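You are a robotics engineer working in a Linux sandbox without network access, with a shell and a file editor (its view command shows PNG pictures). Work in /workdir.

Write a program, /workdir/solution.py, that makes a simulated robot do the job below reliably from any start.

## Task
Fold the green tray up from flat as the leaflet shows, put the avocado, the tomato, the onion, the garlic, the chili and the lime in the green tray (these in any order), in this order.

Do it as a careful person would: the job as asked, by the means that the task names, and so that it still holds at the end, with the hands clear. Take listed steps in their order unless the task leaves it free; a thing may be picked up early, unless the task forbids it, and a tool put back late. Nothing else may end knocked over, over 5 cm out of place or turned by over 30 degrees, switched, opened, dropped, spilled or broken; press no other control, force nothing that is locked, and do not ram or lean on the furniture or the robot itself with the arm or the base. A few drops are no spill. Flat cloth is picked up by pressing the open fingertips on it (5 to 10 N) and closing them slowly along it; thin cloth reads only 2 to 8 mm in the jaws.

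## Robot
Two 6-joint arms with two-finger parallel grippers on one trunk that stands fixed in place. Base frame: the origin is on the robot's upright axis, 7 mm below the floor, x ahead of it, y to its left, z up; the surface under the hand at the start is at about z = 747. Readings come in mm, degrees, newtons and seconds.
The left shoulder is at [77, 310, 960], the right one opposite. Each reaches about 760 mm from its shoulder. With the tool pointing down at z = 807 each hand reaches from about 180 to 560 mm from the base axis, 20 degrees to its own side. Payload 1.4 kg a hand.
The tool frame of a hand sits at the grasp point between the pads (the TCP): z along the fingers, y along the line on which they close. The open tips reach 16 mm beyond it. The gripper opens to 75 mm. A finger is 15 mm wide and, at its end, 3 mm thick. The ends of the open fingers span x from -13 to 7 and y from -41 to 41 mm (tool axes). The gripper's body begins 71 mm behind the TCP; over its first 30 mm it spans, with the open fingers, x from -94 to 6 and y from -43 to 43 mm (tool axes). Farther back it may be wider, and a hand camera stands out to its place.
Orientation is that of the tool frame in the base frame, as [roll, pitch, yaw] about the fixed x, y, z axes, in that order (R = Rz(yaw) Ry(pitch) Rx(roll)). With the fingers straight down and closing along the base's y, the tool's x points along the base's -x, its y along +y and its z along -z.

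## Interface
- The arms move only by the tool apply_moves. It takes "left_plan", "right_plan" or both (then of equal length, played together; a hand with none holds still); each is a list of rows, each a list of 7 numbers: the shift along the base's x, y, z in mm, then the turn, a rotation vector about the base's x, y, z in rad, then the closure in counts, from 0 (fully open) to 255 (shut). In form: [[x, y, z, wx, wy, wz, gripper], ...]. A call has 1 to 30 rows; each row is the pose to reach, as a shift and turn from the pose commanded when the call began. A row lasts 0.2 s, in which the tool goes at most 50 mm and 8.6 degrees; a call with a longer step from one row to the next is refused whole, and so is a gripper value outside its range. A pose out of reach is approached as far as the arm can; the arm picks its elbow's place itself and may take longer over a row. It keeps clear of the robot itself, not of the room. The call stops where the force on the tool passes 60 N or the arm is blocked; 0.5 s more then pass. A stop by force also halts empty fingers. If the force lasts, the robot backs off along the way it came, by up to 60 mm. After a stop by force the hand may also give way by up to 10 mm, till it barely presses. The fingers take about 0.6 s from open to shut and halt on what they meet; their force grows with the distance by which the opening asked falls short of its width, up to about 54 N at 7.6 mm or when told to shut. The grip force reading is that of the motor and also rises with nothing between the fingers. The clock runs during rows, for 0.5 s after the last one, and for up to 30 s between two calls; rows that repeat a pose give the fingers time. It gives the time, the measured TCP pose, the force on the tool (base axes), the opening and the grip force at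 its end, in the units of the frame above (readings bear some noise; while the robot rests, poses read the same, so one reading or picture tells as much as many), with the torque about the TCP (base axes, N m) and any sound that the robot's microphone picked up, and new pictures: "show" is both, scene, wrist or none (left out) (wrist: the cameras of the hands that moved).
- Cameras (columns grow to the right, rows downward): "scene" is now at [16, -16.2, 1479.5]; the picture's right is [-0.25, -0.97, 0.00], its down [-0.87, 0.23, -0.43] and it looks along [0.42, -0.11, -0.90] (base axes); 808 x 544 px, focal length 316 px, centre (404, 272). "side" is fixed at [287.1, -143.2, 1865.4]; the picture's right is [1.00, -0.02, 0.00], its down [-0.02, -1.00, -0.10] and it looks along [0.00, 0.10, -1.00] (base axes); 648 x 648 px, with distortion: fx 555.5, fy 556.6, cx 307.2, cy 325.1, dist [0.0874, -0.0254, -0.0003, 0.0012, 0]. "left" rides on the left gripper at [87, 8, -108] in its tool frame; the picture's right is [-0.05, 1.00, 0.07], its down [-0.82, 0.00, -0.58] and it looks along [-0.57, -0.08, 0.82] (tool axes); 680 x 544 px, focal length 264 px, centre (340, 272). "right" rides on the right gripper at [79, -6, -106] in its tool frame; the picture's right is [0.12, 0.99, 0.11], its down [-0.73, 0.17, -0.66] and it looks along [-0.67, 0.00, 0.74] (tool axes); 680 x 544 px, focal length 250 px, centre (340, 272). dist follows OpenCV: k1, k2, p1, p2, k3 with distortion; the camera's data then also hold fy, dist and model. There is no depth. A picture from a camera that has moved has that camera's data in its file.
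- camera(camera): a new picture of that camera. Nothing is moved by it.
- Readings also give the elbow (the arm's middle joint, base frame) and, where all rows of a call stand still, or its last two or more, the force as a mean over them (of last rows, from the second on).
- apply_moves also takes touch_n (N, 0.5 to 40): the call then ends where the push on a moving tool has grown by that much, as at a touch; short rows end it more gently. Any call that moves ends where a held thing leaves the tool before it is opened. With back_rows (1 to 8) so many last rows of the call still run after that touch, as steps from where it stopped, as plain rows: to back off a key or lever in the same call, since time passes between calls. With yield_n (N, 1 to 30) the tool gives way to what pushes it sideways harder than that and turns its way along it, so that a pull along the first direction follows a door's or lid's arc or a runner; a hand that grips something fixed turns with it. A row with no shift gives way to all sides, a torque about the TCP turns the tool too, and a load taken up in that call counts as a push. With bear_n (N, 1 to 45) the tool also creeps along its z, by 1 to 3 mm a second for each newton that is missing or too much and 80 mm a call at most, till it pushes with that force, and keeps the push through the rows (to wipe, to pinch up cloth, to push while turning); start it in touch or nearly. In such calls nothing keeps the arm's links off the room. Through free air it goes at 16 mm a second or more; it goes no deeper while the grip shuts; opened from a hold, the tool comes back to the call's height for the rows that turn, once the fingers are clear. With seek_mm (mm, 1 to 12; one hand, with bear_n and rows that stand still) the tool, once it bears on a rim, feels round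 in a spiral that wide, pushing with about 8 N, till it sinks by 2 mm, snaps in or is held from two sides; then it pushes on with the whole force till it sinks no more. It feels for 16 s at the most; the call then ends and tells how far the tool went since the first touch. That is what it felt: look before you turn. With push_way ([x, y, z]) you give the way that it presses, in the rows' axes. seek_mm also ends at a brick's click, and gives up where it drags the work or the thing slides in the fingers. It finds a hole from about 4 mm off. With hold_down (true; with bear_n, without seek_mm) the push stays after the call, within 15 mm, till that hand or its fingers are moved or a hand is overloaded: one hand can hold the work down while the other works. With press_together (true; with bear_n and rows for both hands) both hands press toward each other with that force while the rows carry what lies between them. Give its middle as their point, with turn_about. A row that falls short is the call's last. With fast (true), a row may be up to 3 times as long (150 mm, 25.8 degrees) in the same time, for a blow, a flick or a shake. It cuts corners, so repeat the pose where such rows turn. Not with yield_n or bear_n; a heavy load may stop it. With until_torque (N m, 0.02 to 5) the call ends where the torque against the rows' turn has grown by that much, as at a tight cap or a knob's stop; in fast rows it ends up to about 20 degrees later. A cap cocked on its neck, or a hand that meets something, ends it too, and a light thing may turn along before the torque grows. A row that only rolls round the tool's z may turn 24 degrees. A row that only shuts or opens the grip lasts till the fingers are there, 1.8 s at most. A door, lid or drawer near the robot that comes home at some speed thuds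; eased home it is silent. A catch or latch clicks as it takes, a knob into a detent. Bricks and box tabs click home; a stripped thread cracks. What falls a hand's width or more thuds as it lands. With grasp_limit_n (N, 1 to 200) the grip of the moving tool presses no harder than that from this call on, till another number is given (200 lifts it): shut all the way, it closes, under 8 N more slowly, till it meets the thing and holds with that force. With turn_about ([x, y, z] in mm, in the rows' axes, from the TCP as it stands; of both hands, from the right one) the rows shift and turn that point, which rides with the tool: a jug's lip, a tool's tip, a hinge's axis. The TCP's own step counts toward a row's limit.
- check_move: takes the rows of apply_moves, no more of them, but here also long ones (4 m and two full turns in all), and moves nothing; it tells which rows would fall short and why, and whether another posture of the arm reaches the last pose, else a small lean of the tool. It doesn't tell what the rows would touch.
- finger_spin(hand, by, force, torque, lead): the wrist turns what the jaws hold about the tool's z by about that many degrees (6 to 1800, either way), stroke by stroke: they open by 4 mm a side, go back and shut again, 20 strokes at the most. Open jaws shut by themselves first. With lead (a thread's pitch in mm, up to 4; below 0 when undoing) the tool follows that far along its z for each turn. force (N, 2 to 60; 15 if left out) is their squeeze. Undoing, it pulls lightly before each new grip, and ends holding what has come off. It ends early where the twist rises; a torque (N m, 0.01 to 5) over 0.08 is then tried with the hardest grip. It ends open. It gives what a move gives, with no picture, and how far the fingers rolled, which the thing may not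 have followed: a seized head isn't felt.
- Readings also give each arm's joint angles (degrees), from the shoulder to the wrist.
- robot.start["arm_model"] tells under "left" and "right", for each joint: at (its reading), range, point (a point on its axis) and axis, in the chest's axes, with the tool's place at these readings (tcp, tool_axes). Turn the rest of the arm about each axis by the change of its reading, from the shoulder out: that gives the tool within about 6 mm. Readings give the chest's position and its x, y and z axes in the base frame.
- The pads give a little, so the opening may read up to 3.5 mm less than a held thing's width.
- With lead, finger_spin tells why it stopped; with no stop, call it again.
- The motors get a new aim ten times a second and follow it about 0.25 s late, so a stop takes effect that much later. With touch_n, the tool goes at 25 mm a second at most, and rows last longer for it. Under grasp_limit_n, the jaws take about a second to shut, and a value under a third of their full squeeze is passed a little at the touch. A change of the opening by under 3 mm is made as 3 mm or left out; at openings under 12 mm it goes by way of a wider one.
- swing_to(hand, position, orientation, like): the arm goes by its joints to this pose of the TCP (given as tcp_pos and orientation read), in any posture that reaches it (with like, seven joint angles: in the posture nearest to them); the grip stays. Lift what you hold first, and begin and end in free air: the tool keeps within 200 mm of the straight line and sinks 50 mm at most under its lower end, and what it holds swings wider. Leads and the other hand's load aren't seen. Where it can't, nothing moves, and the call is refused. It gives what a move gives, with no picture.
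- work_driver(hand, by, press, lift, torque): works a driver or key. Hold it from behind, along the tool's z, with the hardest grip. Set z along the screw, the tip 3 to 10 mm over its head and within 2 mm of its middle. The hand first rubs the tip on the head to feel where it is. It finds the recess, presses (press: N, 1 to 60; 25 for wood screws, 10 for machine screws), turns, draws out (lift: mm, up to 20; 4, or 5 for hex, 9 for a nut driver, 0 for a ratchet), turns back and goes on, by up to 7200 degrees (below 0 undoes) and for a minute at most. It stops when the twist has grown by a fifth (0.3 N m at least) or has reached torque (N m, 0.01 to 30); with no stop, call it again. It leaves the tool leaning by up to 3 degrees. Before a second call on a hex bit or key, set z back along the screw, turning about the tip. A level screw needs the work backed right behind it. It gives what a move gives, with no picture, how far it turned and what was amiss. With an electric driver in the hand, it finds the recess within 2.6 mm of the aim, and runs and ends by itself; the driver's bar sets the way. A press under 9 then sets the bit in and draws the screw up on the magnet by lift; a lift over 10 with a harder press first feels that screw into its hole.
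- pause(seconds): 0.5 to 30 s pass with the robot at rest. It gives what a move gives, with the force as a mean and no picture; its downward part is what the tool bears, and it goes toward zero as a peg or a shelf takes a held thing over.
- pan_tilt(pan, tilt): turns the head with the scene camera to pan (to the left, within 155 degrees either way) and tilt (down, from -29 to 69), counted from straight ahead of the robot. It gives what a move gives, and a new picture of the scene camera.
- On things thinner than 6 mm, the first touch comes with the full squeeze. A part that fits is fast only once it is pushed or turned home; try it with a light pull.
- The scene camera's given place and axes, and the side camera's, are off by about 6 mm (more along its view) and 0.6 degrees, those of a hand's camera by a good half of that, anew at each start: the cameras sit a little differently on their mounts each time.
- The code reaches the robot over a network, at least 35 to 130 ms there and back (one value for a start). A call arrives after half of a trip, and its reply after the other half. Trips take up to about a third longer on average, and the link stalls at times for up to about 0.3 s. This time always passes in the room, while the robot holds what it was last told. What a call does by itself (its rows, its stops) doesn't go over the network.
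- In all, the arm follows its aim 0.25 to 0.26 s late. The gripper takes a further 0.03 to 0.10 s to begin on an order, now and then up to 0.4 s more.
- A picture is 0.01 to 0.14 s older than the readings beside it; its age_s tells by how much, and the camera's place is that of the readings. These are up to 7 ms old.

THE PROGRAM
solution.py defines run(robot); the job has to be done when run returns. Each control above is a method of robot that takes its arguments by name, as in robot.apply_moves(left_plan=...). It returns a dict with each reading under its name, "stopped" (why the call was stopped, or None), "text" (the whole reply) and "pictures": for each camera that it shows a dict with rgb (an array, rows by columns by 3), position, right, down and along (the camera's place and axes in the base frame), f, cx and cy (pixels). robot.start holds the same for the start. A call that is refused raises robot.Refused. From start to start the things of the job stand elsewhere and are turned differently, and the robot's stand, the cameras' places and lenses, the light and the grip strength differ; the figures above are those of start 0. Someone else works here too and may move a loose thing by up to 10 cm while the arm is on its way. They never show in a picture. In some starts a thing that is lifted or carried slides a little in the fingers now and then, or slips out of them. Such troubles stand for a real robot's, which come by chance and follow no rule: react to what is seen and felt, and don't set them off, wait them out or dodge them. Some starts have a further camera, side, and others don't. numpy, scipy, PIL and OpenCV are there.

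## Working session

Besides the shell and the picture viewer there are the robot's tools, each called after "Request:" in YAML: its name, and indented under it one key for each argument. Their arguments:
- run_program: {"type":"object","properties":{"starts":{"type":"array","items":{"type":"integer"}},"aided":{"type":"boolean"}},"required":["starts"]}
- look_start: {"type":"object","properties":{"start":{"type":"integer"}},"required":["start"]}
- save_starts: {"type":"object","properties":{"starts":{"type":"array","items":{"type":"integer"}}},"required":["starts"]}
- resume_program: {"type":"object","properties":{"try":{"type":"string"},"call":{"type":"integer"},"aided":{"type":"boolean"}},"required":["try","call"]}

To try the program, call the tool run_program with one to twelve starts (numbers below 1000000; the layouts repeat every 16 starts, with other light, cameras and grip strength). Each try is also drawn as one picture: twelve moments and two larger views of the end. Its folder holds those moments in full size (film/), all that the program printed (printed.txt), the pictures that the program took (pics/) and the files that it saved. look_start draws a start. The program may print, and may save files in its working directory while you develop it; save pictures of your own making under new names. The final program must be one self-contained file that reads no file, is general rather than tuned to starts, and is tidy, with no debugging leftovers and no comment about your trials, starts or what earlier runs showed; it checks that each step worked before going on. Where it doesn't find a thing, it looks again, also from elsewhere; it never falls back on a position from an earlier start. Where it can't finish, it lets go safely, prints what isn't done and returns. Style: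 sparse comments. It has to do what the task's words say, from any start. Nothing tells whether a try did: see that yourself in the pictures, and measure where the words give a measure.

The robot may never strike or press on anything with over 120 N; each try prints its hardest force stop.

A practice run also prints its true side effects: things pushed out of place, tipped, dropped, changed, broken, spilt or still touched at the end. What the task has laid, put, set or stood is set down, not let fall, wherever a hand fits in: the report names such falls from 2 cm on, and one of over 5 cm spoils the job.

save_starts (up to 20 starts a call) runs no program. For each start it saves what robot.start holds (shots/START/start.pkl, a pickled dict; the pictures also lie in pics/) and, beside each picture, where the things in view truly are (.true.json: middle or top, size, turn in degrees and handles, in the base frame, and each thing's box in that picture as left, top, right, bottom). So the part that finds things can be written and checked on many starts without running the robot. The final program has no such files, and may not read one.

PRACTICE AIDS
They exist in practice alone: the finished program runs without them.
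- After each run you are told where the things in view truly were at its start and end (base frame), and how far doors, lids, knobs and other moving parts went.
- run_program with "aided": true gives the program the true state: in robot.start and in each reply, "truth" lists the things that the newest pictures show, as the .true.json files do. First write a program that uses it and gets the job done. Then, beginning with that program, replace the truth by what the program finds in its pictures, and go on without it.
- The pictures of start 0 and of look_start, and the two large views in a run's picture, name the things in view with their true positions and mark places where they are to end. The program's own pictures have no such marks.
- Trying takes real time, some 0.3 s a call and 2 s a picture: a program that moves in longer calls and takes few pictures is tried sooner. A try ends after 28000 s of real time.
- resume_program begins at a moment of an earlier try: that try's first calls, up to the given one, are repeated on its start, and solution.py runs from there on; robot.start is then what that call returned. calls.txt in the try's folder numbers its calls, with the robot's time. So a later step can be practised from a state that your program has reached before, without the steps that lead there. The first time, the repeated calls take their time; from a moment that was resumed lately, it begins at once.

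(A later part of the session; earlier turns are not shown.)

```bash
cd /workdir && wc -l src/* dev/hook.py && cat src/00_geom.py src/10_arm.py src/20_card.py
```

```text
   80 src/00_geom.py
   72 src/10_arm.py
   77 src/20_card.py
  284 src/30_est.py
  143 src/40_motion.py
  180 src/60_fold.py
   65 dev/hook.py
  901 total
"""Folds the green tray as the leaflet shows and packs the six vegetables into it. Units: mm, degrees, N."""
import re

import cv2
import numpy as np
from scipy.spatial import ConvexHull
from scipy.spatial.transform import Rotation

HANDS = ('left', 'right')
SIDE = {'left': 1, 'right': -1}
HAND_ON = {1: 'left', -1: 'right'}
X, Y, Z = np.eye(3)
DOWN = np.diag([-1., 1., -1.])
RAD = np.pi / 180


class Failed(Exception):
    pass


# ---------------------------------------------------------------- geometry

def sin(a):
    return np.sin(np.radians(a))


def cos(a):
    return np.cos(np.radians(a))


def norm(v):
    return np.linalg.norm(v, axis=-1)


def unit(v):
    return np.asarray(v, float) / (norm(v)[..., None] + 1e-12)


def dot(a, b):
    return np.sum(a * b, axis=-1)


def turn(rotvec):
    return cv2.Rodrigues(np.radians(np.asarray(rotvec, float)))[0]


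def turn_of(R):
    return np.degrees(Rotation.from_matrix(R).as_rotvec())


def box(xs, ys, zs):
    return [(x, y, z) for x in xs for y in ys for z in zs]


class Solid:
    """A convex body."""

    def __init__(self, points, planes=None):
        self.points = np.array(points, float)
        self.planes = np.unique(ConvexHull(points).equations.round(5), axis=0) if planes is None else planes

    def placed(self, p, R):
        normals = self.planes[:, :3] @ R.T
        return Solid(self.points @ R.T + p, np.c_[normals, self.planes[:, 3] - normals @ p])

    def entry(self, origin, rays, grow=0.):
        """Where each ray enters the body, in ray lengths; inf for a miss."""
        slope = rays @ self.planes[:, :3].T + 1e-9
        t = (grow - self.planes[:, :3] @ origin - self.planes[:, 3]) / slope
        near = np.where(slope < 0, t, 0).max(-1)
        return np.where(np.maximum(near, 0) < np.where(slope > 0, t, np.inf).min(-1), near, np.inf)

    def gap(self, points):
        return (points @ self.planes[:, :3].T + self.planes[:, 3]).max(-1)


def first_hit(solids, origin, rays, grow=0.):
    return np.min([s.entry(origin, rays, grow) for s in solids], axis=0)


# ---------------------------------------------------------------- arms

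JOINT_RANGE = np.array([[-148, 173], [-88, 118], [14, 175], [-88, 88], [2, 178], [-118, 118]], float)
SERVO_GIVE = np.array([.16, .14, .17, 4., 4.1, 6.])  # degrees per N m
CHEST = np.array([0, 0, 960.])
UPPER_ARM, FOREARM, WRIST, ELBOW_BEND = 264., 252.3, 74., 13.76
TCP_FROM_WRIST = np.array([44.5, 0, 166.3])
FINGER = {s: Solid(box((-5, 6), (0, 3 * s), [16]) + box((-72, 6), (0, 25 * s), [-62])) for s in (1, -1)}
PALM = Solid(box((-94, 6), (-43, 43), (-62, -104)))
CUFF = Solid(box((-78, -10), (-34, 34), (-104, -235)))
CAMERA = Solid(box((55, 110), (-30, 30), (-95, -140)))


def forward(hand, q):
    """Tool place and axes, and a point and the axis of each joint."""
    s = SIDE[hand]
    out = np.array([cos(q[0]), -s * sin(q[0]), 0])
    across = np.array([-out[1], out[0], 0])
    pitch = q[1] + q[2] + q[3]
    upper, fore, wrist, pivot = (out * sin(a) + Z * cos(a) for a in (q[1], q[1] + q[2] - ELBOW_BEND, pitch, pitch - 90))
    points = np.cumsum([CHEST + [60, 300 * s, 0], 20 * out, UPPER_ARM * upper, FOREARM * fore, WRIST * wrist, 0 * Z], 0)
    z = wrist * sin(q[4]) - s * across * cos(q[4])
    R = np.column_stack([-pivot, np.cross(pivot, z), z]) @ turn(-s * q[5] * Z)
    return points[5] + R @ TCP_FROM_WRIST, R, points, np.array([-s * Z, across, across, across, s * pivot, -s * z])


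def inverse(hand, p, R):
    s = SIDE[hand]
    w = p - R @ TCP_FROM_WRIST - CHEST - [60, 300 * s, 0]
    out = unit([w[0], w[1], 0])
    z = R[:, 2]
    pitch = np.arctan2(z @ out, z[2]) % (2 * np.pi)
    r, h = w @ out - WRIST * np.sin(pitch) - 20, w[2] - WRIST * np.cos(pitch)
    c = (r * r + h * h - UPPER_ARM ** 2 - FOREARM ** 2) / (2 * UPPER_ARM * FOREARM)
    bend = np.arccos(np.clip(c, -1, 1))
    shoulder = np.arctan2(r, h) - np.arctan2(FOREARM * np.sin(bend), UPPER_ARM + FOREARM * np.cos(bend))
    elbow = bend + ELBOW_BEND * RAD
    pivot = np.sin(pitch) * Z - np.cos(pitch) * out
    return np.degrees([-s * np.arctan2(out[1], out[0]), shoulder, elbow, pitch - shoulder - elbow,
                       np.pi / 2 + s * np.arcsin(z[1] * out[0] - z[0] * out[1]),
                       s * np.arctan2(-R[:, 1] @ pivot, -R[:, 0] @ pivot)])


def slack(q):
    return np.minimum(q - JOINT_RANGE[:, 0], JOINT_RANGE[:, 1] - q).min()


def torques(hand, q, force, moment):
    """Joint torques from the arm's own weight, and from a wrench at the tool."""
    p, R, points, axes = forward(hand, q)
    masses = ((1.3, points[1:3].mean(0), 2), (1., points[2:4].mean(0), 3), (.45, points[3], 3), (.4, points[4], 4),
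              (.8, p - 106 * R[:, 2], 6))
    sink = np.cross(axes, Z)
    weight = sum(9.81 * m * dot(sink, c - points) * (np.arange(6) < n) for m, c, n in masses)
    return weight / 1000, dot(axes, np.cross(p - points, force)) / 1000 + axes @ moment


def hand_solids(p, R, width):
    return [FINGER[s].placed(p + s * width / 2 * R[:, 1], R) for s in (1, -1)] + [b.placed(p, R) for b in (PALM, CUFF, CAMERA)]


def link_solids(hand, q):
    points = forward(hand, q)[2]
    ball = 42 * unit(np.array(box((-1, 1), (-1, 1), (-1, 1)) + [X, Y, Z, -X, -Y, -Z]))
    return [Solid(np.vstack([a + ball, b + ball])) for a, b in zip(points[1:4], points[2:5])]


def read_pose(reading, hand):
    return (np.array(reading[hand + '_tcp_pos'], float),
            Rotation.from_euler('xyz', reading[hand + '_orientation'], degrees=True).as_matrix())


# ---------------------------------------------------------------- the card
# Tray frame: x towards the back wall, y along the tray to the left, z up from the table.

CARD = 3.
HALF_WIDTH, HALF_LENGTH, EAR_ROOT, WALL, RIM, INNER = 86.5, 133.3, 130., 53.3, 6.8, 50.2
FLAP = WALL + RIM + INNER


class Panel:
    """A stiff part of the blank, given flat, with samples along its cut edges (which run anticlockwise)."""

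    def __init__(self, parent, pivot, axis, corners, cuts, mirror):
        self.parent, self.pivot, self.axis = parent, np.array([*np.multiply(pivot, mirror), CARD / 2]), axis
        self.solid = Solid([(*np.multiply(c, mirror), z) for c in corners for z in (0, CARD)])
        rows = []
        for line, flips in cuts:
            for a, b in zip(np.array(line, float), line[1:]):
                d = unit(b - a)
                for t in np.linspace(0, 1, max(5, round(norm(b - a) / 3)) + 1)[1:-1]:
                    rows += [[*(a + t * (b - a)) * m, CARD / 2, d[1] * m[0], -d[0] * m[1], 0] for m in np.multiply(flips, mirror)]
        self.points, self.normals = np.hsplit(np.reshape(rows, (-1, 6)), 2)


def make_panels():
    once, both_x, both_y = [(1, 1)], [(1, 1), (-1, 1)], [(1, 1), (1, -1)]
    edge, top, rim, end = HALF_WIDTH + WALL, HALF_LENGTH + WALL, HALF_LENGTH + WALL + RIM, HALF_LENGTH + FLAP
    slot = [(28.2, 123.8), (28.2, 129.1), (64.3, 129.1), (64.3, 123.8), (28.2, 123.8)]
    ear = [(138, EAR_ROOT), (133.7, 188), (122.2, 211.6), (94, 211.6), (90.7, 207), (90.7, EAR_ROOT)]

    def strip(x0, y0, x1, y1):
        return [(-x0, y0), (x0, y0), (x1, y1), (-x1, y1)]

    panels = {'floor': Panel(None, (0, 0), Z, strip(HALF_WIDTH, -HALF_LENGTH, HALF_WIDTH, HALF_LENGTH),
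                             [(slot, both_x + [(1, -1), (-1, -1)])], (1, 1))}
    for s in (1, -1):
        wall = [(x, y) for x in (HALF_WIDTH, edge) for y in (-EAR_ROOT, EAR_ROOT)]
        panels['wall', s] = Panel('floor', (HALF_WIDTH, 0), -s * Y, wall, [([(edge, 0), (edge, EAR_ROOT)], both_y)], (s, 1))
        for t in (1, -1):
            panels['ear', s, t] = Panel(('wall', s), (0, EAR_ROOT), t * X, ear, [(ear, once)], (s, t))
        panels['outer', s] = Panel('floor', (0, HALF_LENGTH), s * X, strip(88, HALF_LENGTH, 88, top),
                                   [([(88.3, HALF_LENGTH + 4), (88.3, top)], both_x)], (1, s))
        panels['rim', s] = Panel(('outer', s), (0, top), s * X, strip(84.5, top, 84.5, rim), [], (1, s))
        panels['inner', s] = Panel(('rim', s), (0, rim), s * X, strip(84.5, rim, 81.5, end),
                                   [([(84, rim), (81.1, end), (65, end)], both_x), ([(28, end), (0, end)], both_x)], (1, s))
    return panels


PANELS = make_panels()
HINGES = list(PANELS)[1:]


def ancestry(name):
    return [] if name == 'floor' else [name] + ancestry(PANELS[name].parent)


def pose_panels(origin, axes, angles):
    poses = {'floor': (origin, axes)}
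    for name, angle in zip(HINGES, angles):
        panel = PANELS[name]
        p, R = poses[panel.parent]
        folded = R @ turn(angle * panel.axis)
        poses[name] = p + (R - folded) @ panel.pivot, folded
    return poses


def edge_samples(poses, names):
    """Points on the cut edges, their outward directions, their panels' normals and which hinges carry them."""
    parts = [(PANELS[n].points @ poses[n][1].T + poses[n][0], PANELS[n].normals @ poses[n][1].T,
              np.tile(poses[n][1][:, 2], (len(PANELS[n].points), 1)),
              np.tile([h in ancestry(n) for h in HINGES], (len(PANELS[n].points), 1))) for n in names]
    return [np.vstack(column) for column in zip(*parts)]


def panel_solids(poses, names=PANELS):
    return [PANELS[n].solid.placed(*poses[n]) for n in names]
```

```bash
cd /workdir && cat src/30_est.py
```

```text
# ---------------------------------------------------------------- seeing the tray

def sample(image, uv):
    flat = np.asarray(uv, np.float32).reshape(len(uv), -1, 2)
    return cv2.remap(image, flat, None, cv2.INTER_LINEAR, borderMode=cv2.BORDER_REPLICATE).reshape(uv.shape[:-1] + image.shape[2:])


class View:
    """A picture, with the readings taken beside it and the best known place of its camera."""

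    def __init__(self, name, reading):
        picture = reading['pictures'][name]
        self.name, self.reading = name, reading
        self.rgb = cv2.GaussianBlur(picture['rgb'].astype(np.float32), (0, 0), .7) + 3
        self.green = np.log(self.rgb[..., 1] / self.rgb[..., 0])
        self.size = np.array(self.green.shape[::-1])
        self.f, self.centre = picture['f'], np.array([picture['cx'], picture['cy']]) - .5
        axes = np.column_stack([picture['right'], picture['down'], picture['along']])
        self.told = np.array(picture['position'], float), Rotation.from_matrix(axes).as_matrix()
        self.eye, self.axes = self.told
        self.card_green, self.robot = .4, []

    def project(self, points):
        d = (points - self.eye) @ self.axes
        return self.centre + self.f * d[..., :2] / np.maximum(d[..., 2:], 1e-3)

    def rays(self, uv):
        return (uv - self.centre) / self.f @ self.axes[:, :2].T + self.axes[:, 2]

    def on_level(self, uv, z):
        rays = self.rays(uv)
        return self.eye + rays * (z - self.eye[2]) / np.minimum(rays[..., 2:], -1e-3)

    def inside(self, uv, border=4):
        return ((uv > border) & (uv < self.size - 1 - border)).all(-1)

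    def shows(self, points):
        return self.inside(self.project(points)) & (first_hit(self.robot, self.eye, points - self.eye, 3) > 1)

    def find_edges(self, points, outward, normals, slot, card, reach):
        """Looks across each edge sample, as far as reach (px), for where its green face ends."""
        facing = np.sign(dot(self.eye - points, normals))[:, None] * normals
        points = points + CARD / 2 * facing
        uv = self.project(points)
        across = unit(self.project(points + np.cross(normals, outward)) - uv)[:, ::-1] * [1, -1]
        spread = dot(self.project(points + outward) - uv, across)
        across *= np.sign(spread)[:, None]
        cut = dot(self.project(points - CARD * facing) - uv, across)
        depth = (points - self.eye) @ self.axes[:, 2]
        behind = first_hit(card, self.eye, self.rays(uv + (np.maximum(cut, 0) + 2.5)[:, None] * across)) - depth
        before = first_hit(card, self.eye, self.rays(uv)) - depth
        contrast = (cut > 1) | np.isinf(behind) | slot
        usable = self.shows(points) & (abs(spread) > np.where(slot, .3, .12)) & (before > -3) & (behind > np.where(slot, -12, 12))
        reach = np.broadcast_to(reach, len(uv))
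        steps = np.arange(-np.ceil(reach.max()) - 2, np.ceil(reach.max()) + 2.1, .5)
        shift, found = np.zeros(len(uv)), np.zeros(len(uv), bool)
        if usable.any():
            red, green, _ = np.moveaxis(sample(self.rgb, uv[usable, None] + steps[:, None] * across[usable, None]), 2, 0)
            excess = np.maximum(green - np.exp(self.card_green - .42) * red, -2)
            hue = np.log(green / red) - self.card_green
            by_hue = contrast[usable, None]
            fade = np.minimum(hue[:, :-8] - hue[:, 8:], .45) / .45 * (excess[:, 8:] < .6 * excess[:, :-8])
            shade = np.minimum(abs(np.log(green[:, :-8] / green[:, 8:])) / .3, 1)
            score = np.where(by_hue, fade, shade) * (hue[:, :-8] > -.25)
            score = cv2.blur(score, (5, 1))
            away = abs(steps[4:-4]) / reach[usable, None]
            rows = np.arange(len(score))
            best = (score * (1 - .5 * away ** 2) * (away <= 1)).argmax(1)
            slope = np.where(by_hue, np.maximum(-np.diff(excess), 0), abs(np.diff(green)))
            weights = slope[rows[:, None], best[:, None] + np.arange(8)] ** 2 + 1e-9
            shift[usable] = steps[4 + best] + weights @ np.linspace(-1.75, 1.75, 8) / weights.sum(1)
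            found[usable] = score[rows, best] > .4
        return dict(points=points, across=across, hit=uv + shift[:, None] * across, shift=shift,
                    found=found & self.inside(uv + shift[:, None] * across), due=usable & contrast)


class Belief:
    """Kalman estimate of the tray's place and fold angles and of the errors in the arms' and cameras' readings."""
    TRAY, FOLD, TRUNK, HEAD, JITTER = (np.arange(a, b) for a, b in ((0, 4), (4, 16), (16, 22), (58, 64), (64, 70)))
    ARM = {'left': np.arange(22, 40), 'right': np.arange(40, 58)}  # joint offsets, joint flex, camera mount

    def __init__(self):
        self.x = np.zeros(70)
        for part in self.ARM.values():
            self.x[part[6:12]] = .08, .08, .08, .45, .45, .5
        arm = [1.5, 1.5, 1.5, 3, 3, 3, .03, .03, .03, .12, .12, .2, 2.5, 2.5, 2.5, .3, .3, .3]
        self.cov = np.diag(np.square([50, 50, 15, 20] + [.05] * 12 + [3, 3, 3, .6, 1, 1.2] + arm * 2 + [5, 5, 9, .6, .6, .6] + [1] * 6))
        self.card_green = {}

    def forget(self, part, spread, value=None):
        self.cov[part, :] = self.cov[:, part] = 0
        self.cov[part, part] = np.square(spread)
        if value is not None:
            self.x[part] = value

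    def blur(self, part, spread):
        self.cov[part, part] += np.square(spread)

    def tray(self, x=None):
        x = self.x if x is None else x
        return x[:3].copy(), turn(x[3] * Z)

    def angle(self, *name):
        return self.x[self.FOLD[HINGES.index(name)]]

    def panels(self, x=None):
        x = self.x if x is None else x
        return pose_panels(*self.tray(x), x[self.FOLD])

    def tool(self, hand, reading, x=None):
        """Where the tool truly is."""
        x = self.x if x is None else x
        offset, flex, _ = x[self.ARM[hand]].reshape(3, 6)
        q = inverse(hand, *read_pose(reading, hand))
        force = np.array(reading[hand + '_wrist_force'])
        weight, load = torques(hand, q, force, reading[hand + '_moment'])
        p, R = forward(hand, q + offset + flex * (weight + load * np.clip(norm(force) / 6 - .5, 0, 1)))[:2]
        lean = turn(x[self.TRUNK[3:]])
        return CHEST + x[self.TRUNK[:3]] + lean @ (p - CHEST), lean @ R

    def joints_for(self, hand, p, R, push=0 * Z, point=0 * Z):
        """The joint command that brings the tool truly to a pose while a point of it pushes with a force."""
        offset, flex, _ = self.x[self.ARM[hand]].reshape(3, 6)
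        lean = turn(self.x[self.TRUNK[3:]])
        q = inverse(hand, CHEST + lean.T @ (p - CHEST - self.x[self.TRUNK[:3]]), lean.T @ R)
        weight, load = torques(hand, q, -push, np.cross(R @ point, -push) / 1000)
        command = q - offset - flex * (weight + load) - SERVO_GIVE * load
        return command, min(slack(command), q[2] - JOINT_RANGE[2, 0])

    def camera(self, view, x):
        eye, axes = view.told
        if view.name in HANDS:
            (p0, R0), (p, R) = read_pose(view.reading, view.name), self.tool(view.name, view.reading, x)
            mount = x[self.ARM[view.name][12:]]
            eye, axes = p + R @ (R0.T @ (eye - p0) + mount[:3]), R @ turn(mount[3:]) @ R0.T @ axes
        else:
            eye, axes = eye + axes @ x[self.HEAD[:3]], axes @ turn(x[self.HEAD[3:]])
        return eye + x[self.JITTER[:3]], turn(x[self.JITTER[3:]]) @ axes

    def place(self, view):
        """Gives a new picture its camera's place and the robot's parts that may hide things in it."""
        load = norm(view.reading[view.name + '_wrist_force']) if view.name in HANDS else 0
        self.forget(self.JITTER, np.repeat([.9, .22], 3) * max(1, load / 8), 0)
        view.eye, view.axes = self.camera(view, self.x)
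        view.robot = []
        for hand in HANDS:
            view.robot += hand_solids(*self.tool(hand, view.reading), view.reading[hand + '_grip_width'])[:4 + (hand != view.name)]
            if hand != view.name:
                view.robot += link_solids(hand, inverse(hand, *read_pose(view.reading, hand)))
        view.card_green = self.card_green.get(view.name, view.card_green)
        return view

    def camera_slopes(self, view, x):
        parts = np.r_[self.TRUNK, self.ARM[view.name]] if view.name in HANDS else self.HEAD
        eye, axes = self.camera(view, x)
        slopes = np.zeros((6, len(x)))
        for i in np.r_[parts, self.JITTER]:
            moved, turned = self.camera(view, x + .01 * (np.arange(len(x)) == i))
            spin = turned @ axes.T
            slopes[:, i] = np.r_[moved - eye, spin[2, 1], spin[0, 2], spin[1, 0]] / .01
        return slopes

    def fit(self, view, names, reaches, start=None):
        """Fits the named panels' edges to the picture, from coarse to fine."""
        x = self.x.copy() if start is None else start.copy()
        prior, info, match = np.linalg.inv(self.cov), None, (0, 0)
        slopes = self.camera_slopes(view, x)
        for reach in reaches:
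            view.eye, view.axes = self.camera(view, x)
            if reach == 4:
                slopes = self.camera_slopes(view, x)
            poses = self.panels(x)
            points, outward, normals, carried = edge_samples(poses, names)
            seen = view.find_edges(points, outward, normals, ~carried.any(1), panel_solids(poses), reach)
            ok = seen['found']
            points, across, miss = seen['points'][ok], seen['across'][ok], seen['shift'][ok]
            local = (points - view.eye) @ view.axes
            pull = np.c_[across, -dot(across, local[:, :2]) / local[:, 2]] * view.f / local[:, 2:] @ view.axes.T
            J = -np.c_[pull, np.cross(points - view.eye, pull)] @ slopes
            J[:, self.TRAY] = np.c_[pull, np.cross(points - x[:3], pull)[:, 2] * RAD]
            for i, name in enumerate(HINGES):
                (p, R), panel = poses[name], PANELS[name]
                J[:, self.FOLD[i]] = np.cross(points - p - R @ panel.pivot, pull) @ R @ panel.axis * RAD * carried[ok, i]
            noise = np.hypot(1.2, 1.2 * view.f / local[:, 2])
            plausible = abs(miss + J @ (x - self.x)) < 4 * np.sqrt(dot(J @ self.cov, J)) + noise
            step = np.zeros(len(x))
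            for share in (.5, .3, .2, .15):
                scale = np.maximum(share * reach, noise / 2.5)
                weights = plausible / (1 + ((miss - J @ step) / scale) ** 2) ** 2 / (2.5 * scale) ** 2
                info = prior + J.T @ (J * weights[:, None])
                step = np.linalg.solve(info, J.T @ (weights * miss) + prior @ (self.x - x))
            x += step
            good = np.zeros(len(ok), bool)
            good[ok] = abs(miss - J @ step) < noise
            seen.update(good=good, carried=carried)
            match = good.sum(), (seen['due'] & ~good).sum()
        return match[0] - .5 * match[1], x, info, seen

    def sweep(self, view, name, angles, names):
        """How well the named panels' edges show in the picture at each angle of a hinge."""
        x, i = self.x.copy(), self.FOLD[HINGES.index(name)]
        poses = self.panels(x)
        fixed = panel_solids(poses, [n for n in PANELS if name not in ancestry(n)])
        (p, R), panel = poses[name], PANELS[name]
        pivot = p + R @ panel.pivot
        turns = np.array([turn((a - x[i]) * R @ panel.axis) for a in angles])
        points, outward, normals, _ = edge_samples(poses, names)
        points, outward, normals = (np.einsum('aij,nj->ani', turns, v[::2]).reshape(-1, 3) for v in (points - pivot, outward, normals))
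        seen = view.find_edges(points + pivot, outward, normals, False, fixed, 4)
        score = np.where(seen['found'], 1.4 * np.exp(-(seen['shift'] / 3) ** 2) - .4, -.4 * seen['due'])
        return score.reshape(len(angles), -1).sum(1)

    def guesses(self, view, ranges):
        """The likeliest sets of angles for the hinges that have been moved."""
        if not ranges:
            return [(0, self.x.copy())]
        name, *rest = sorted(ranges, key=HINGES.index)
        angles = np.arange(ranges[name][0], ranges[name][1] + 1, 1.)
        names = [n for n in HINGES if name in ancestry(n) and not set(ancestry(n)) & set(rest)]
        score = self.sweep(view, name, angles, names) - 2 * ((angles - angles.mean()) / len(angles)) ** 2
        i, found = self.FOLD[HINGES.index(name)], []
        for _ in range(2):
            best = score.argmax()
            self.x[i] = angles[best]
            found += [(score[best] + s, x) for s, x in self.guesses(view, {n: ranges[n] for n in rest})]
            top, score[abs(angles - angles[best]) < 6] = score[best], -np.inf
            if score.max() < .6 * top:
                break
        return sorted(found, key=lambda f: -f[0])[:3]

    def observe(self, part, slopes, miss, noise):
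        J = np.zeros((len(miss), len(self.x)))
        J[:, part] = slopes
        gain = self.cov @ J.T @ np.linalg.inv(J @ self.cov @ J.T + noise ** 2 * np.eye(len(miss)))
        self.x = self.x + gain @ miss
        self.cov = self.cov - gain @ J @ self.cov
        self.cov = (self.cov + self.cov.T) / 2

    def sight_fingertips(self, view):
        """The shut fingertips, seen against the card, tell how the camera sits on the hand."""
        self.place(view)
        p, R = self.tool(view.name, view.reading)
        tip = p + R @ [6, 0, 16]
        uv = view.project(tip)
        up = unit(uv - view.project(tip - R[:, 2]))
        side = np.array([-up[1], up[0]])
        steps = np.arange(-16, 16.1, .25)
        red, green, _ = np.moveaxis(sample(view.rgb, uv + steps[:, None, None] * up + steps[:, None] * side), 2, 0)
        excess = green - np.exp(view.card_green - .42) * red
        finger = excess < .55 * np.median(excess[-12:])
        rows = np.flatnonzero(finger.sum(1) < 10)
        if len(rows) and 16 < rows[0] < len(steps) - 16 and finger[rows[0] + 6:].mean() < .01:
            end = np.flatnonzero(finger[rows[0] - 8])
            if 18 < len(end) < 48 and np.ptp(end) < 48:
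                slopes = np.array([view.project(tip - axis) - uv for axis in R.T]).T
                self.observe(self.ARM[view.name][12:15], slopes, steps[rows[0]] * up + steps[end].mean() * side, .8)
                return True
        return False

    def update(self, view, shift=.5, ranges=None):
        """Takes in a picture. shift: how far the tray may have slid; ranges: the spans that moved hinges may lie in."""
        ranges = ranges or {}
        self.blur(self.TRAY, [shift, shift, .02, shift / 3])
        self.blur(self.FOLD, np.where(abs(self.x[self.FOLD]) > 3, 1.5, .1))
        for name, (low, high) in ranges.items():
            self.forget(self.FOLD[HINGES.index(name)], high - low, (low + high) / 2)
        self.place(view)
        origin, axes = self.tray()
        floor = origin + np.array(box(range(-70, 71, 10), range(-110, 111, 10), [CARD])) @ axes.T
        hues = sample(view.green, view.project(floor))[view.shows(floor)]
        if len(hues) > 30 and np.percentile(hues, 60) > .2:
            view.card_green = self.card_green[view.name] = np.percentile(hues, 60)
        reaches = (40, 25, 14, 8, 4, 3)
        score, x, info, seen = self.fit(view, [n for n in PANELS if not set(ancestry(n)) & set(ranges)], reaches)
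        if ranges:
            before, self.x = self.x, x
            starts = self.guesses(view, {name: span for name, span in ranges.items() if np.ptp(span) > 30})
            self.x = before
            score, x, info, seen = max((self.fit(view, PANELS, reaches[2:], s) for _, s in starts), key=lambda f: f[0])
        self.x, self.cov, self.seen = x, np.linalg.inv(info), seen
        view.eye, view.axes = self.camera(view, x)
        return seen['good'].sum(), (seen['due'] & ~seen['good']).sum()
```

```bash
cd /workdir && cat src/40_motion.py src/60_fold.py
```

```text
# ---------------------------------------------------------------- moving

OPEN = 75.
TIP = np.array([.5, 0, 16.])
WORLD = 0 * Z, np.eye(3)


class Arm:
    """Moves a point of the tool through waypoints, which are given in a frame and inherit what they leave out."""

    def __init__(self, body, hand):
        self.body, self.hand, self.side = body, hand, SIDE[hand]
        self.command, self.width, self.adrift = read_pose(body.reading, hand), OPEN, False
        self.frame, self.point, self.R, self.queue = WORLD, TIP, DOWN, []
        self.sideways = turn(-90 * self.side * Z) @ DOWN

    def opening(self):
        return self.body.reading[self.hand + '_grip_width']

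    def force(self):
        return self.body.reading[self.hand + '_wrist_force'] @ self.frame[1]

    def tool(self):
        return self.body.belief.tool(self.hand, self.body.reading)

    def where(self):
        (p, R), (origin, axes) = self.tool(), self.frame
        return (p + R @ self.point - origin) @ axes

    def use(self, frame=None):
        """Takes waypoints in this frame from now on; by default that of the tray as it now stands."""
        frame = frame or self.body.belief.tray()
        self.frame, self.R, self.point = frame, frame[1].T @ self.frame[1] @ self.R, TIP
        return self

    def joints(self, at, R, point=TIP, push=0 * Z):
        origin, axes = self.frame
        return self.body.belief.joints_for(self.hand, origin + axes @ (at - R @ point), axes @ R, axes @ push, point)

    def reaching(self, at, R=DOWN):
        """The orientation R, leant away from the shoulder as far as it takes to reach a point in the room."""
        away = np.array([at[0] - 60, at[1] - 300 * self.side, 0])
        return turn(np.clip((norm(away) - 435) / 4, 0, 55) * np.cross(unit(away), Z)) @ R

    def add(self, at, R=None, point=None, push=0 * Z, width=None, step=40.):
        self.R = self.R if R is None else R
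        self.point = self.point if point is None else point
        self.width = self.width if width is None else width
        p, R = forward(self.hand, self.joints(at, self.R, self.point, push)[0])[:2]
        self.queue.append((p, R, self.width, step))

    def to(self, at, R=None, point=None, push=0 * Z, width=None, step=40., **options):
        self.add(at, R, point, push, width, step)
        return self.run(**options)

    def grip(self, width, force):
        self.width = width
        self.queue.append((*self.command, width, 40.))
        self.run(grasp_limit_n=force)
        return self.opening()

    def rows(self):
        rows, (p0, R0) = [], self.command
        for p, R, width, step in self.queue:
            spin = turn_of(R @ R0.T)
            n = max(1, int(np.ceil(max(norm(p - p0) / step, norm(spin) / np.clip(step / 2.5, 2, 8)) - 1e-6)))
            rows += [(p0 + (p - p0) * k / n, turn(spin * k / n) @ R0, width, step) for k in range(1, n + 1)]
            p0, R0 = p, R
        return rows

    def plan(self, rows):
        p0, R0 = self.command
        return {self.hand + '_plan': [np.r_[p - p0, turn_of(R @ R0.T) * RAD, 255 * (1 - width / OPEN)].tolist()
                                      for p, R, width, _ in rows]}

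    def played(self, rows, reply):
        self.command = read_pose(reply, self.hand) if reply['stopped'] else rows[-1][:2]
        self.adrift |= bool(reply['stopped']) or 'out of reach' in reply['text']

    def run(self, **options):
        """Plays the waypoints. Returns whether a touch that was asked for ended them."""
        while self.queue:
            rows = self.rows()
            rows, self.queue = rows[:30], rows[30:]
            reply = self.body.call('apply_moves', **self.plan(rows), **options)
            self.played(rows, reply)
            if 'held thing left' in reply['text']:
                row = re.search(r'stopped in row (\d+)', reply['text'])
                self.queue = rows[min(int(row[1]), len(rows)) - 1 if row else -1:] + self.queue
            elif reply['stopped']:
                self.queue = []
                if 'touch_n' not in options:
                    raise Failed('the %s arm was stopped: %s' % (self.hand, reply['stopped']))
                return True
        return False

    def rise(self, height):
        """Goes straight up till the fingertips are at least that high over the table."""
        self.use(WORLD)
        at, level = self.where(), self.body.belief.tray()[0][2] + height
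        if at[2] < level - 5:
            self.to([at[0], at[1], level])
        if self.adrift:
            self.command, self.adrift = read_pose(self.body.reading, self.hand), False

    def park(self):
        self.rise(130)
        self.to([300, 470 * self.side, self.body.belief.tray()[0][2] + 210], DOWN)


class Body:
    def __init__(self, robot):
        self.robot, self.reading, self.belief = robot, robot.start, Belief()
        self.arms = {SIDE[hand]: Arm(self, hand) for hand in HANDS}

    def call(self, control, **arguments):
        reply = getattr(self.robot, control)(**arguments)
        if 'time_s' in reply:
            self.reading = reply
        return reply

    def run_both(self):
        """Plays both arms' waypoints together, one to a row."""
        arms = list(self.arms.values())
        rows = [arm.queue for arm in arms]
        for arm in arms:
            arm.queue = []
        for i in range(0, len(rows[0]), 30):
            reply = self.call('apply_moves', **arms[0].plan(rows[0][i:i + 30]), **arms[1].plan(rows[1][i:i + 30]))
            for arm, own in zip(arms, rows):
                arm.played(own[i:i + 30], reply)
            if reply['stopped']:
                raise Failed('the arms were stopped: %s' % reply['stopped'])

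    def view(self, camera):
        return self.belief.place(View(camera, {**self.reading, **self.call('camera', camera=camera)}))

    def look(self, camera, shift=.5, ranges=None):
        view = self.view(camera)
        view.hits, view.misses = self.belief.update(view, shift, ranges)
        return view


# ---------------------------------------------------------------- folding

def calibrate(body, arm):
    """Looks at the flat blank from several postures, which shows how far the arm's readings are off."""
    belief, s = body.belief, arm.side
    origin, axes = belief.tray()
    middle = origin + axes @ [np.clip(370 - origin[0], -85, 0), 0, 0]
    for along, height, yaw, lean in ((90, 110, 0, (0, 0)), (20, 60, 0, (-15, -20)), (130, 70, 20, (15, 15)), (0, 70, 50, (-25, 0)),
                                     (110, 80, 90, (15, -10)), (20, 60, 90, (0, 25)), (60, 40, 90, (-20, 0))):
        at, R = middle + s * along * axes[:, 1] + height * Z, turn([s * lean[0], lean[1], 0]) @ turn(-s * yaw * Z) @ DOWN
        for _ in range(8):
            if arm.use(WORLD).joints(at, R)[1] > 6:
                arm.to(at, R, width=0)
                view = body.look(arm.hand, .05)
                belief.sight_fingertips(view)
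                break
            at = at + 25 * unit([160 - at[0], 300 * s - at[1], 0])
    arm.park()


def slide_blank(body, goals, press=10):
    """Slides the blank through places (x, y, yaw) with a fingertip on each end."""
    belief = body.belief
    path = [belief.x[[0, 1, 3]]]
    for goal in goals:
        path += list(np.linspace(path[-1], goal, int(norm((goal - path[-1]) * [1, 1, 3]) / 6) + 2)[1:])
    tracks = {}
    for s, arm in body.arms.items():
        ahead = np.mean([x - s * 112 * sin(yaw) for x, _, yaw in path])
        spot = np.array([np.clip(370 - ahead, -60, 60), s * 112, CARD])
        track = tracks[s] = [np.array([x, y, belief.x[2]]) + turn(yaw * Z) @ spot for x, y, yaw in path]
        arm.rise(90)
        arm.add(track[0] + 90 * Z, arm.reaching(track[0]), width=0)
        arm.add(track[0] + 12 * Z)
        arm.add(track[0], step=5)
        arm.to(track[0], push=-press * Z, step=5, grasp_limit_n=10)
    for s, track in tracks.items():
        for last, at in zip(track, track[1:] + track[-1:] * 2):
            body.arms[s].add(at, body.arms[s].reaching(at), push=press * (.3 * unit(at - last) - Z))
    body.run_both()
    for s, track in tracks.items():
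        for height in (0, 10, 45, 90):
            body.arms[s].add(track[-1] + height * Z)
    body.run_both()
    belief.x[[0, 1, 3]] = path[-1]
    body.look('scene', 20)
    for hand in HANDS:
        body.look(hand, 2)


def inspect(body, arm, ranges, shift=4):
    """Looks along the tray from beyond its end, where the walls, the ears and the end flap all show."""
    arm.rise(100)
    arm.use().to([0, arm.side * 170, 105], turn(-15 * arm.side * X) @ arm.sideways)
    return body.look(arm.hand, shift, ranges)


def pinch_wall(body, arm, sx, y):
    """Starts a long wall: one fingertip holds the floor down while the other finger levers the wall's edge up."""
    wall = 'wall', sx
    inward = -sx * arm.sideways[0, 1] * Y

    def rolled(angle):
        return turn(-sx * angle * Y) @ arm.sideways

    inspect(body, arm, {})
    for _ in range(7):
        rest = body.belief.angle(*wall)
        if rest > 38:
            break
        roll, squeeze, press, foot = (18, 22, 38, 68) if rest < 6 else (30, 24, 38, 68) if rest < 17 else (40, 30, 32, 74)
        arm.use().add([sx * (foot + 39.5), y, 70], rolled(-2.3), width=OPEN)
        arm.to([sx * (foot + 39.5), y, 10])
        body.look(arm.hand)
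        arm.use().to([sx * (foot + 39.5), y, 0], step=5)
        arm.to([sx * (foot + 17.5), y, 2.4], point=TIP + 22 * inward, push=-press * Z, step=8)
        width = arm.grip(0, squeeze)
        pivot, push = np.array([sx * (foot + (OPEN - width) / 2), y, CARD]), np.array([-sx * .18, 0, -1]) * press
        if width > 20:
            for angle in np.linspace(0, roll, 6):
                arm.add(pivot, rolled(angle), TIP + (width / 2 + 2) * inward, push, step=8)
            arm.run()
            body.peek(arm.hand, 'rolled w%.0f' % width)
            pivot[0] = sx * min(abs(pivot[0]) + width - arm.opening(), 84)
            for angle in np.linspace(roll, 8, 4):
                arm.add(pivot, rolled(angle), TIP + (arm.opening() / 2 + 2) * inward, -press * angle / roll / 2 * Z, step=15)
        arm.to(pivot, step=15)
        arm.to(pivot + 5 * Z, width=OPEN)
        arm.add([sx * 108, y, 25], rolled(0), TIP)
        arm.to([sx * 108, y, 100])
        inspect(body, arm, {wall: (0, 85)}, 6)
    arm.rise(90)


def hold_down(body, arm, y=85):
    arm.rise(100)
    arm.use().to([0, arm.side * y, 100], turn(-22 * arm.side * X) @ arm.sideways, width=0, grasp_limit_n=10)
    arm.to([0, arm.side * y, 15])
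    arm.to([0, arm.side * y, CARD - 1], step=6)
    arm.to([0, arm.side * y, CARD], push=-30 * Z, step=8)


def crease_wall(body, arm, sx):
    """Folds a started wall far over, so that it springs back to nearly upright."""
    def behind(angle):
        return np.array([sx * (HALF_WIDTH + 42 * cos(angle) + 5 * sin(angle)), arm.side * 97, 1.5 + 42 * sin(angle) - 3 * cos(angle)])

    rest = body.belief.angle('wall', sx)
    start = np.array([sx * (HALF_WIDTH + WALL * cos(rest) + 14), arm.side * 97, WALL * sin(rest) - 14])
    arm.rise(85)
    arm.use().to([*start[:2], 85], arm.sideways, width=0, grasp_limit_n=10)
    arm.add(start, step=20)
    for angle in np.arange(rest, 80, 10):
        arm.add([sx * (HALF_WIDTH + WALL * cos(angle) + 5), arm.side * 97, WALL * sin(angle) - 14], push=-4 * sx * X, step=8)
    for angle in np.linspace(90, 146, 7):
        arm.add(behind(angle), push=8 * np.array([-sx * sin(angle), 0, cos(angle)]), step=10)
    arm.to(behind(146), push=np.array([-sx * 8, 0, -20]), step=8)
    body.peek(arm.hand, 'creased')
    if sx > 0: arm.to(behind(140), push=np.array([-sx * 5, 0, -8]), step=8); body.call('pause', seconds=10)
    else:
        for _ in range(1):
            for angle in (140, 125, 110, 95, 80, 95, 110, 125, 140): arm.add(behind(angle), step=12)
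            arm.to(behind(146), push=np.array([-sx * 8, 0, -20]), step=8)
    body.peek('left', 'creased')
    for angle in np.linspace(140, 60, 6):
        arm.add(behind(angle), step=15)
    arm.to(behind(60) + 50 * Z)
    inspect(body, arm, {('wall', sx): (10, 100), ('ear', sx, 1): (-45, 5), ('ear', sx, -1): (-45, 5)})


def fold_ear(body, arm, sx, far=130):
    sy, wall = arm.side, body.belief.angle('wall', sx)

    def behind(angle, along=52, up=24):
        return np.array([sx * (HALF_WIDTH + up * cos(wall) - along * sin(angle) * sin(wall)), sy * (EAR_ROOT + along * cos(angle)),
                         1.5 + up * sin(wall) + along * sin(angle) * cos(wall)])

    arm.rise(90)
    arm.use().to([*behind(-35)[:2], 90], turn(-20 * sy * X) @ arm.sideways, width=0, grasp_limit_n=10)
    arm.add(behind(-35) + 8 * Z, step=20)
    for angle in np.arange(-20, far + 1, 15):
        arm.add(behind(angle), step=10)
    for angle in np.arange(far, 30, -15):
        arm.add(behind(angle), step=15)
    arm.to([*behind(40)[:2], 95])
    inspect(body, arm, {('ear', sx, sy): (-15, 100)})


def lift_flap(body, arm):
    sy = arm.side
    tip = lambda d: TIP - sy * d * Y
    roll = lambda a: turn(sy * a * X) @ DOWN
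    pt = lambda u, z: np.array([0, sy * (HALF_LENGTH - u), z])
    fo = lambda u, z: np.array([0, -sy * u, z])
    arc = lambda a, r, d=0: pt(-r * cos(a), r * sin(a) - d)
    arm.rise(95)
    arm.use().to(pt(-122, 95), roll(-8), tip(-18), width=36, grasp_limit_n=200)
    arm.to(pt(-120, 25))
    body.look(arm.hand, 1)
    arm.use().to(pt(-117, 8), point=tip(-18)); arm.to(pt(-117, -2), step=5)
    arm.add(pt(-110, -1), push=fo(7, 0), step=8); arm.add(pt(-110, 8), push=fo(7, 0), step=2)
    for a in (12, 22, 32, 40, 48): arm.add(arc(a, 110 - a / 16), push=fo(5, 1.5), step=5)
    loose = {('outer', sy): (0, 70), ('rim', sy): (-10, 70), ('inner', sy): (-5, 15)}
    arm.run(); body.look(arm.hand, 1, loose)
    for a, r in ((36, 110), (24, 112), (16, 125)): arm.add(arc(a, r), step=10)
    arm.run(); inspect(body, arm, loose)


def roll_over(body, arm, path):
    sy = arm.side
    roll = lambda a: turn(sy * a * X) @ DOWN
    pt = lambda u, z: np.array([0, sy * (HALF_LENGTH - u), z])
    fo = lambda u, z: np.array([0, -sy * u, z])
    for u, z, w, a, f, show in path:
        arm.add(pt(u, z), roll(a), TIP - sy * (w / 2 + 1.5) * Y, fo(*f), w, step=6 if z < 90 else 30)
        if show:
            arm.run(); body.look(arm.hand, 1, {('outer', sy): (20, 110), ('rim', sy): (0, 150), ('inner', sy): (0, 30), ('ear', 1, sy): (70, 100), ('ear', -1, sy): (70, 100)}, '%d,%d' % (u, z))
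            if arm.force()[2] > 35: break
```

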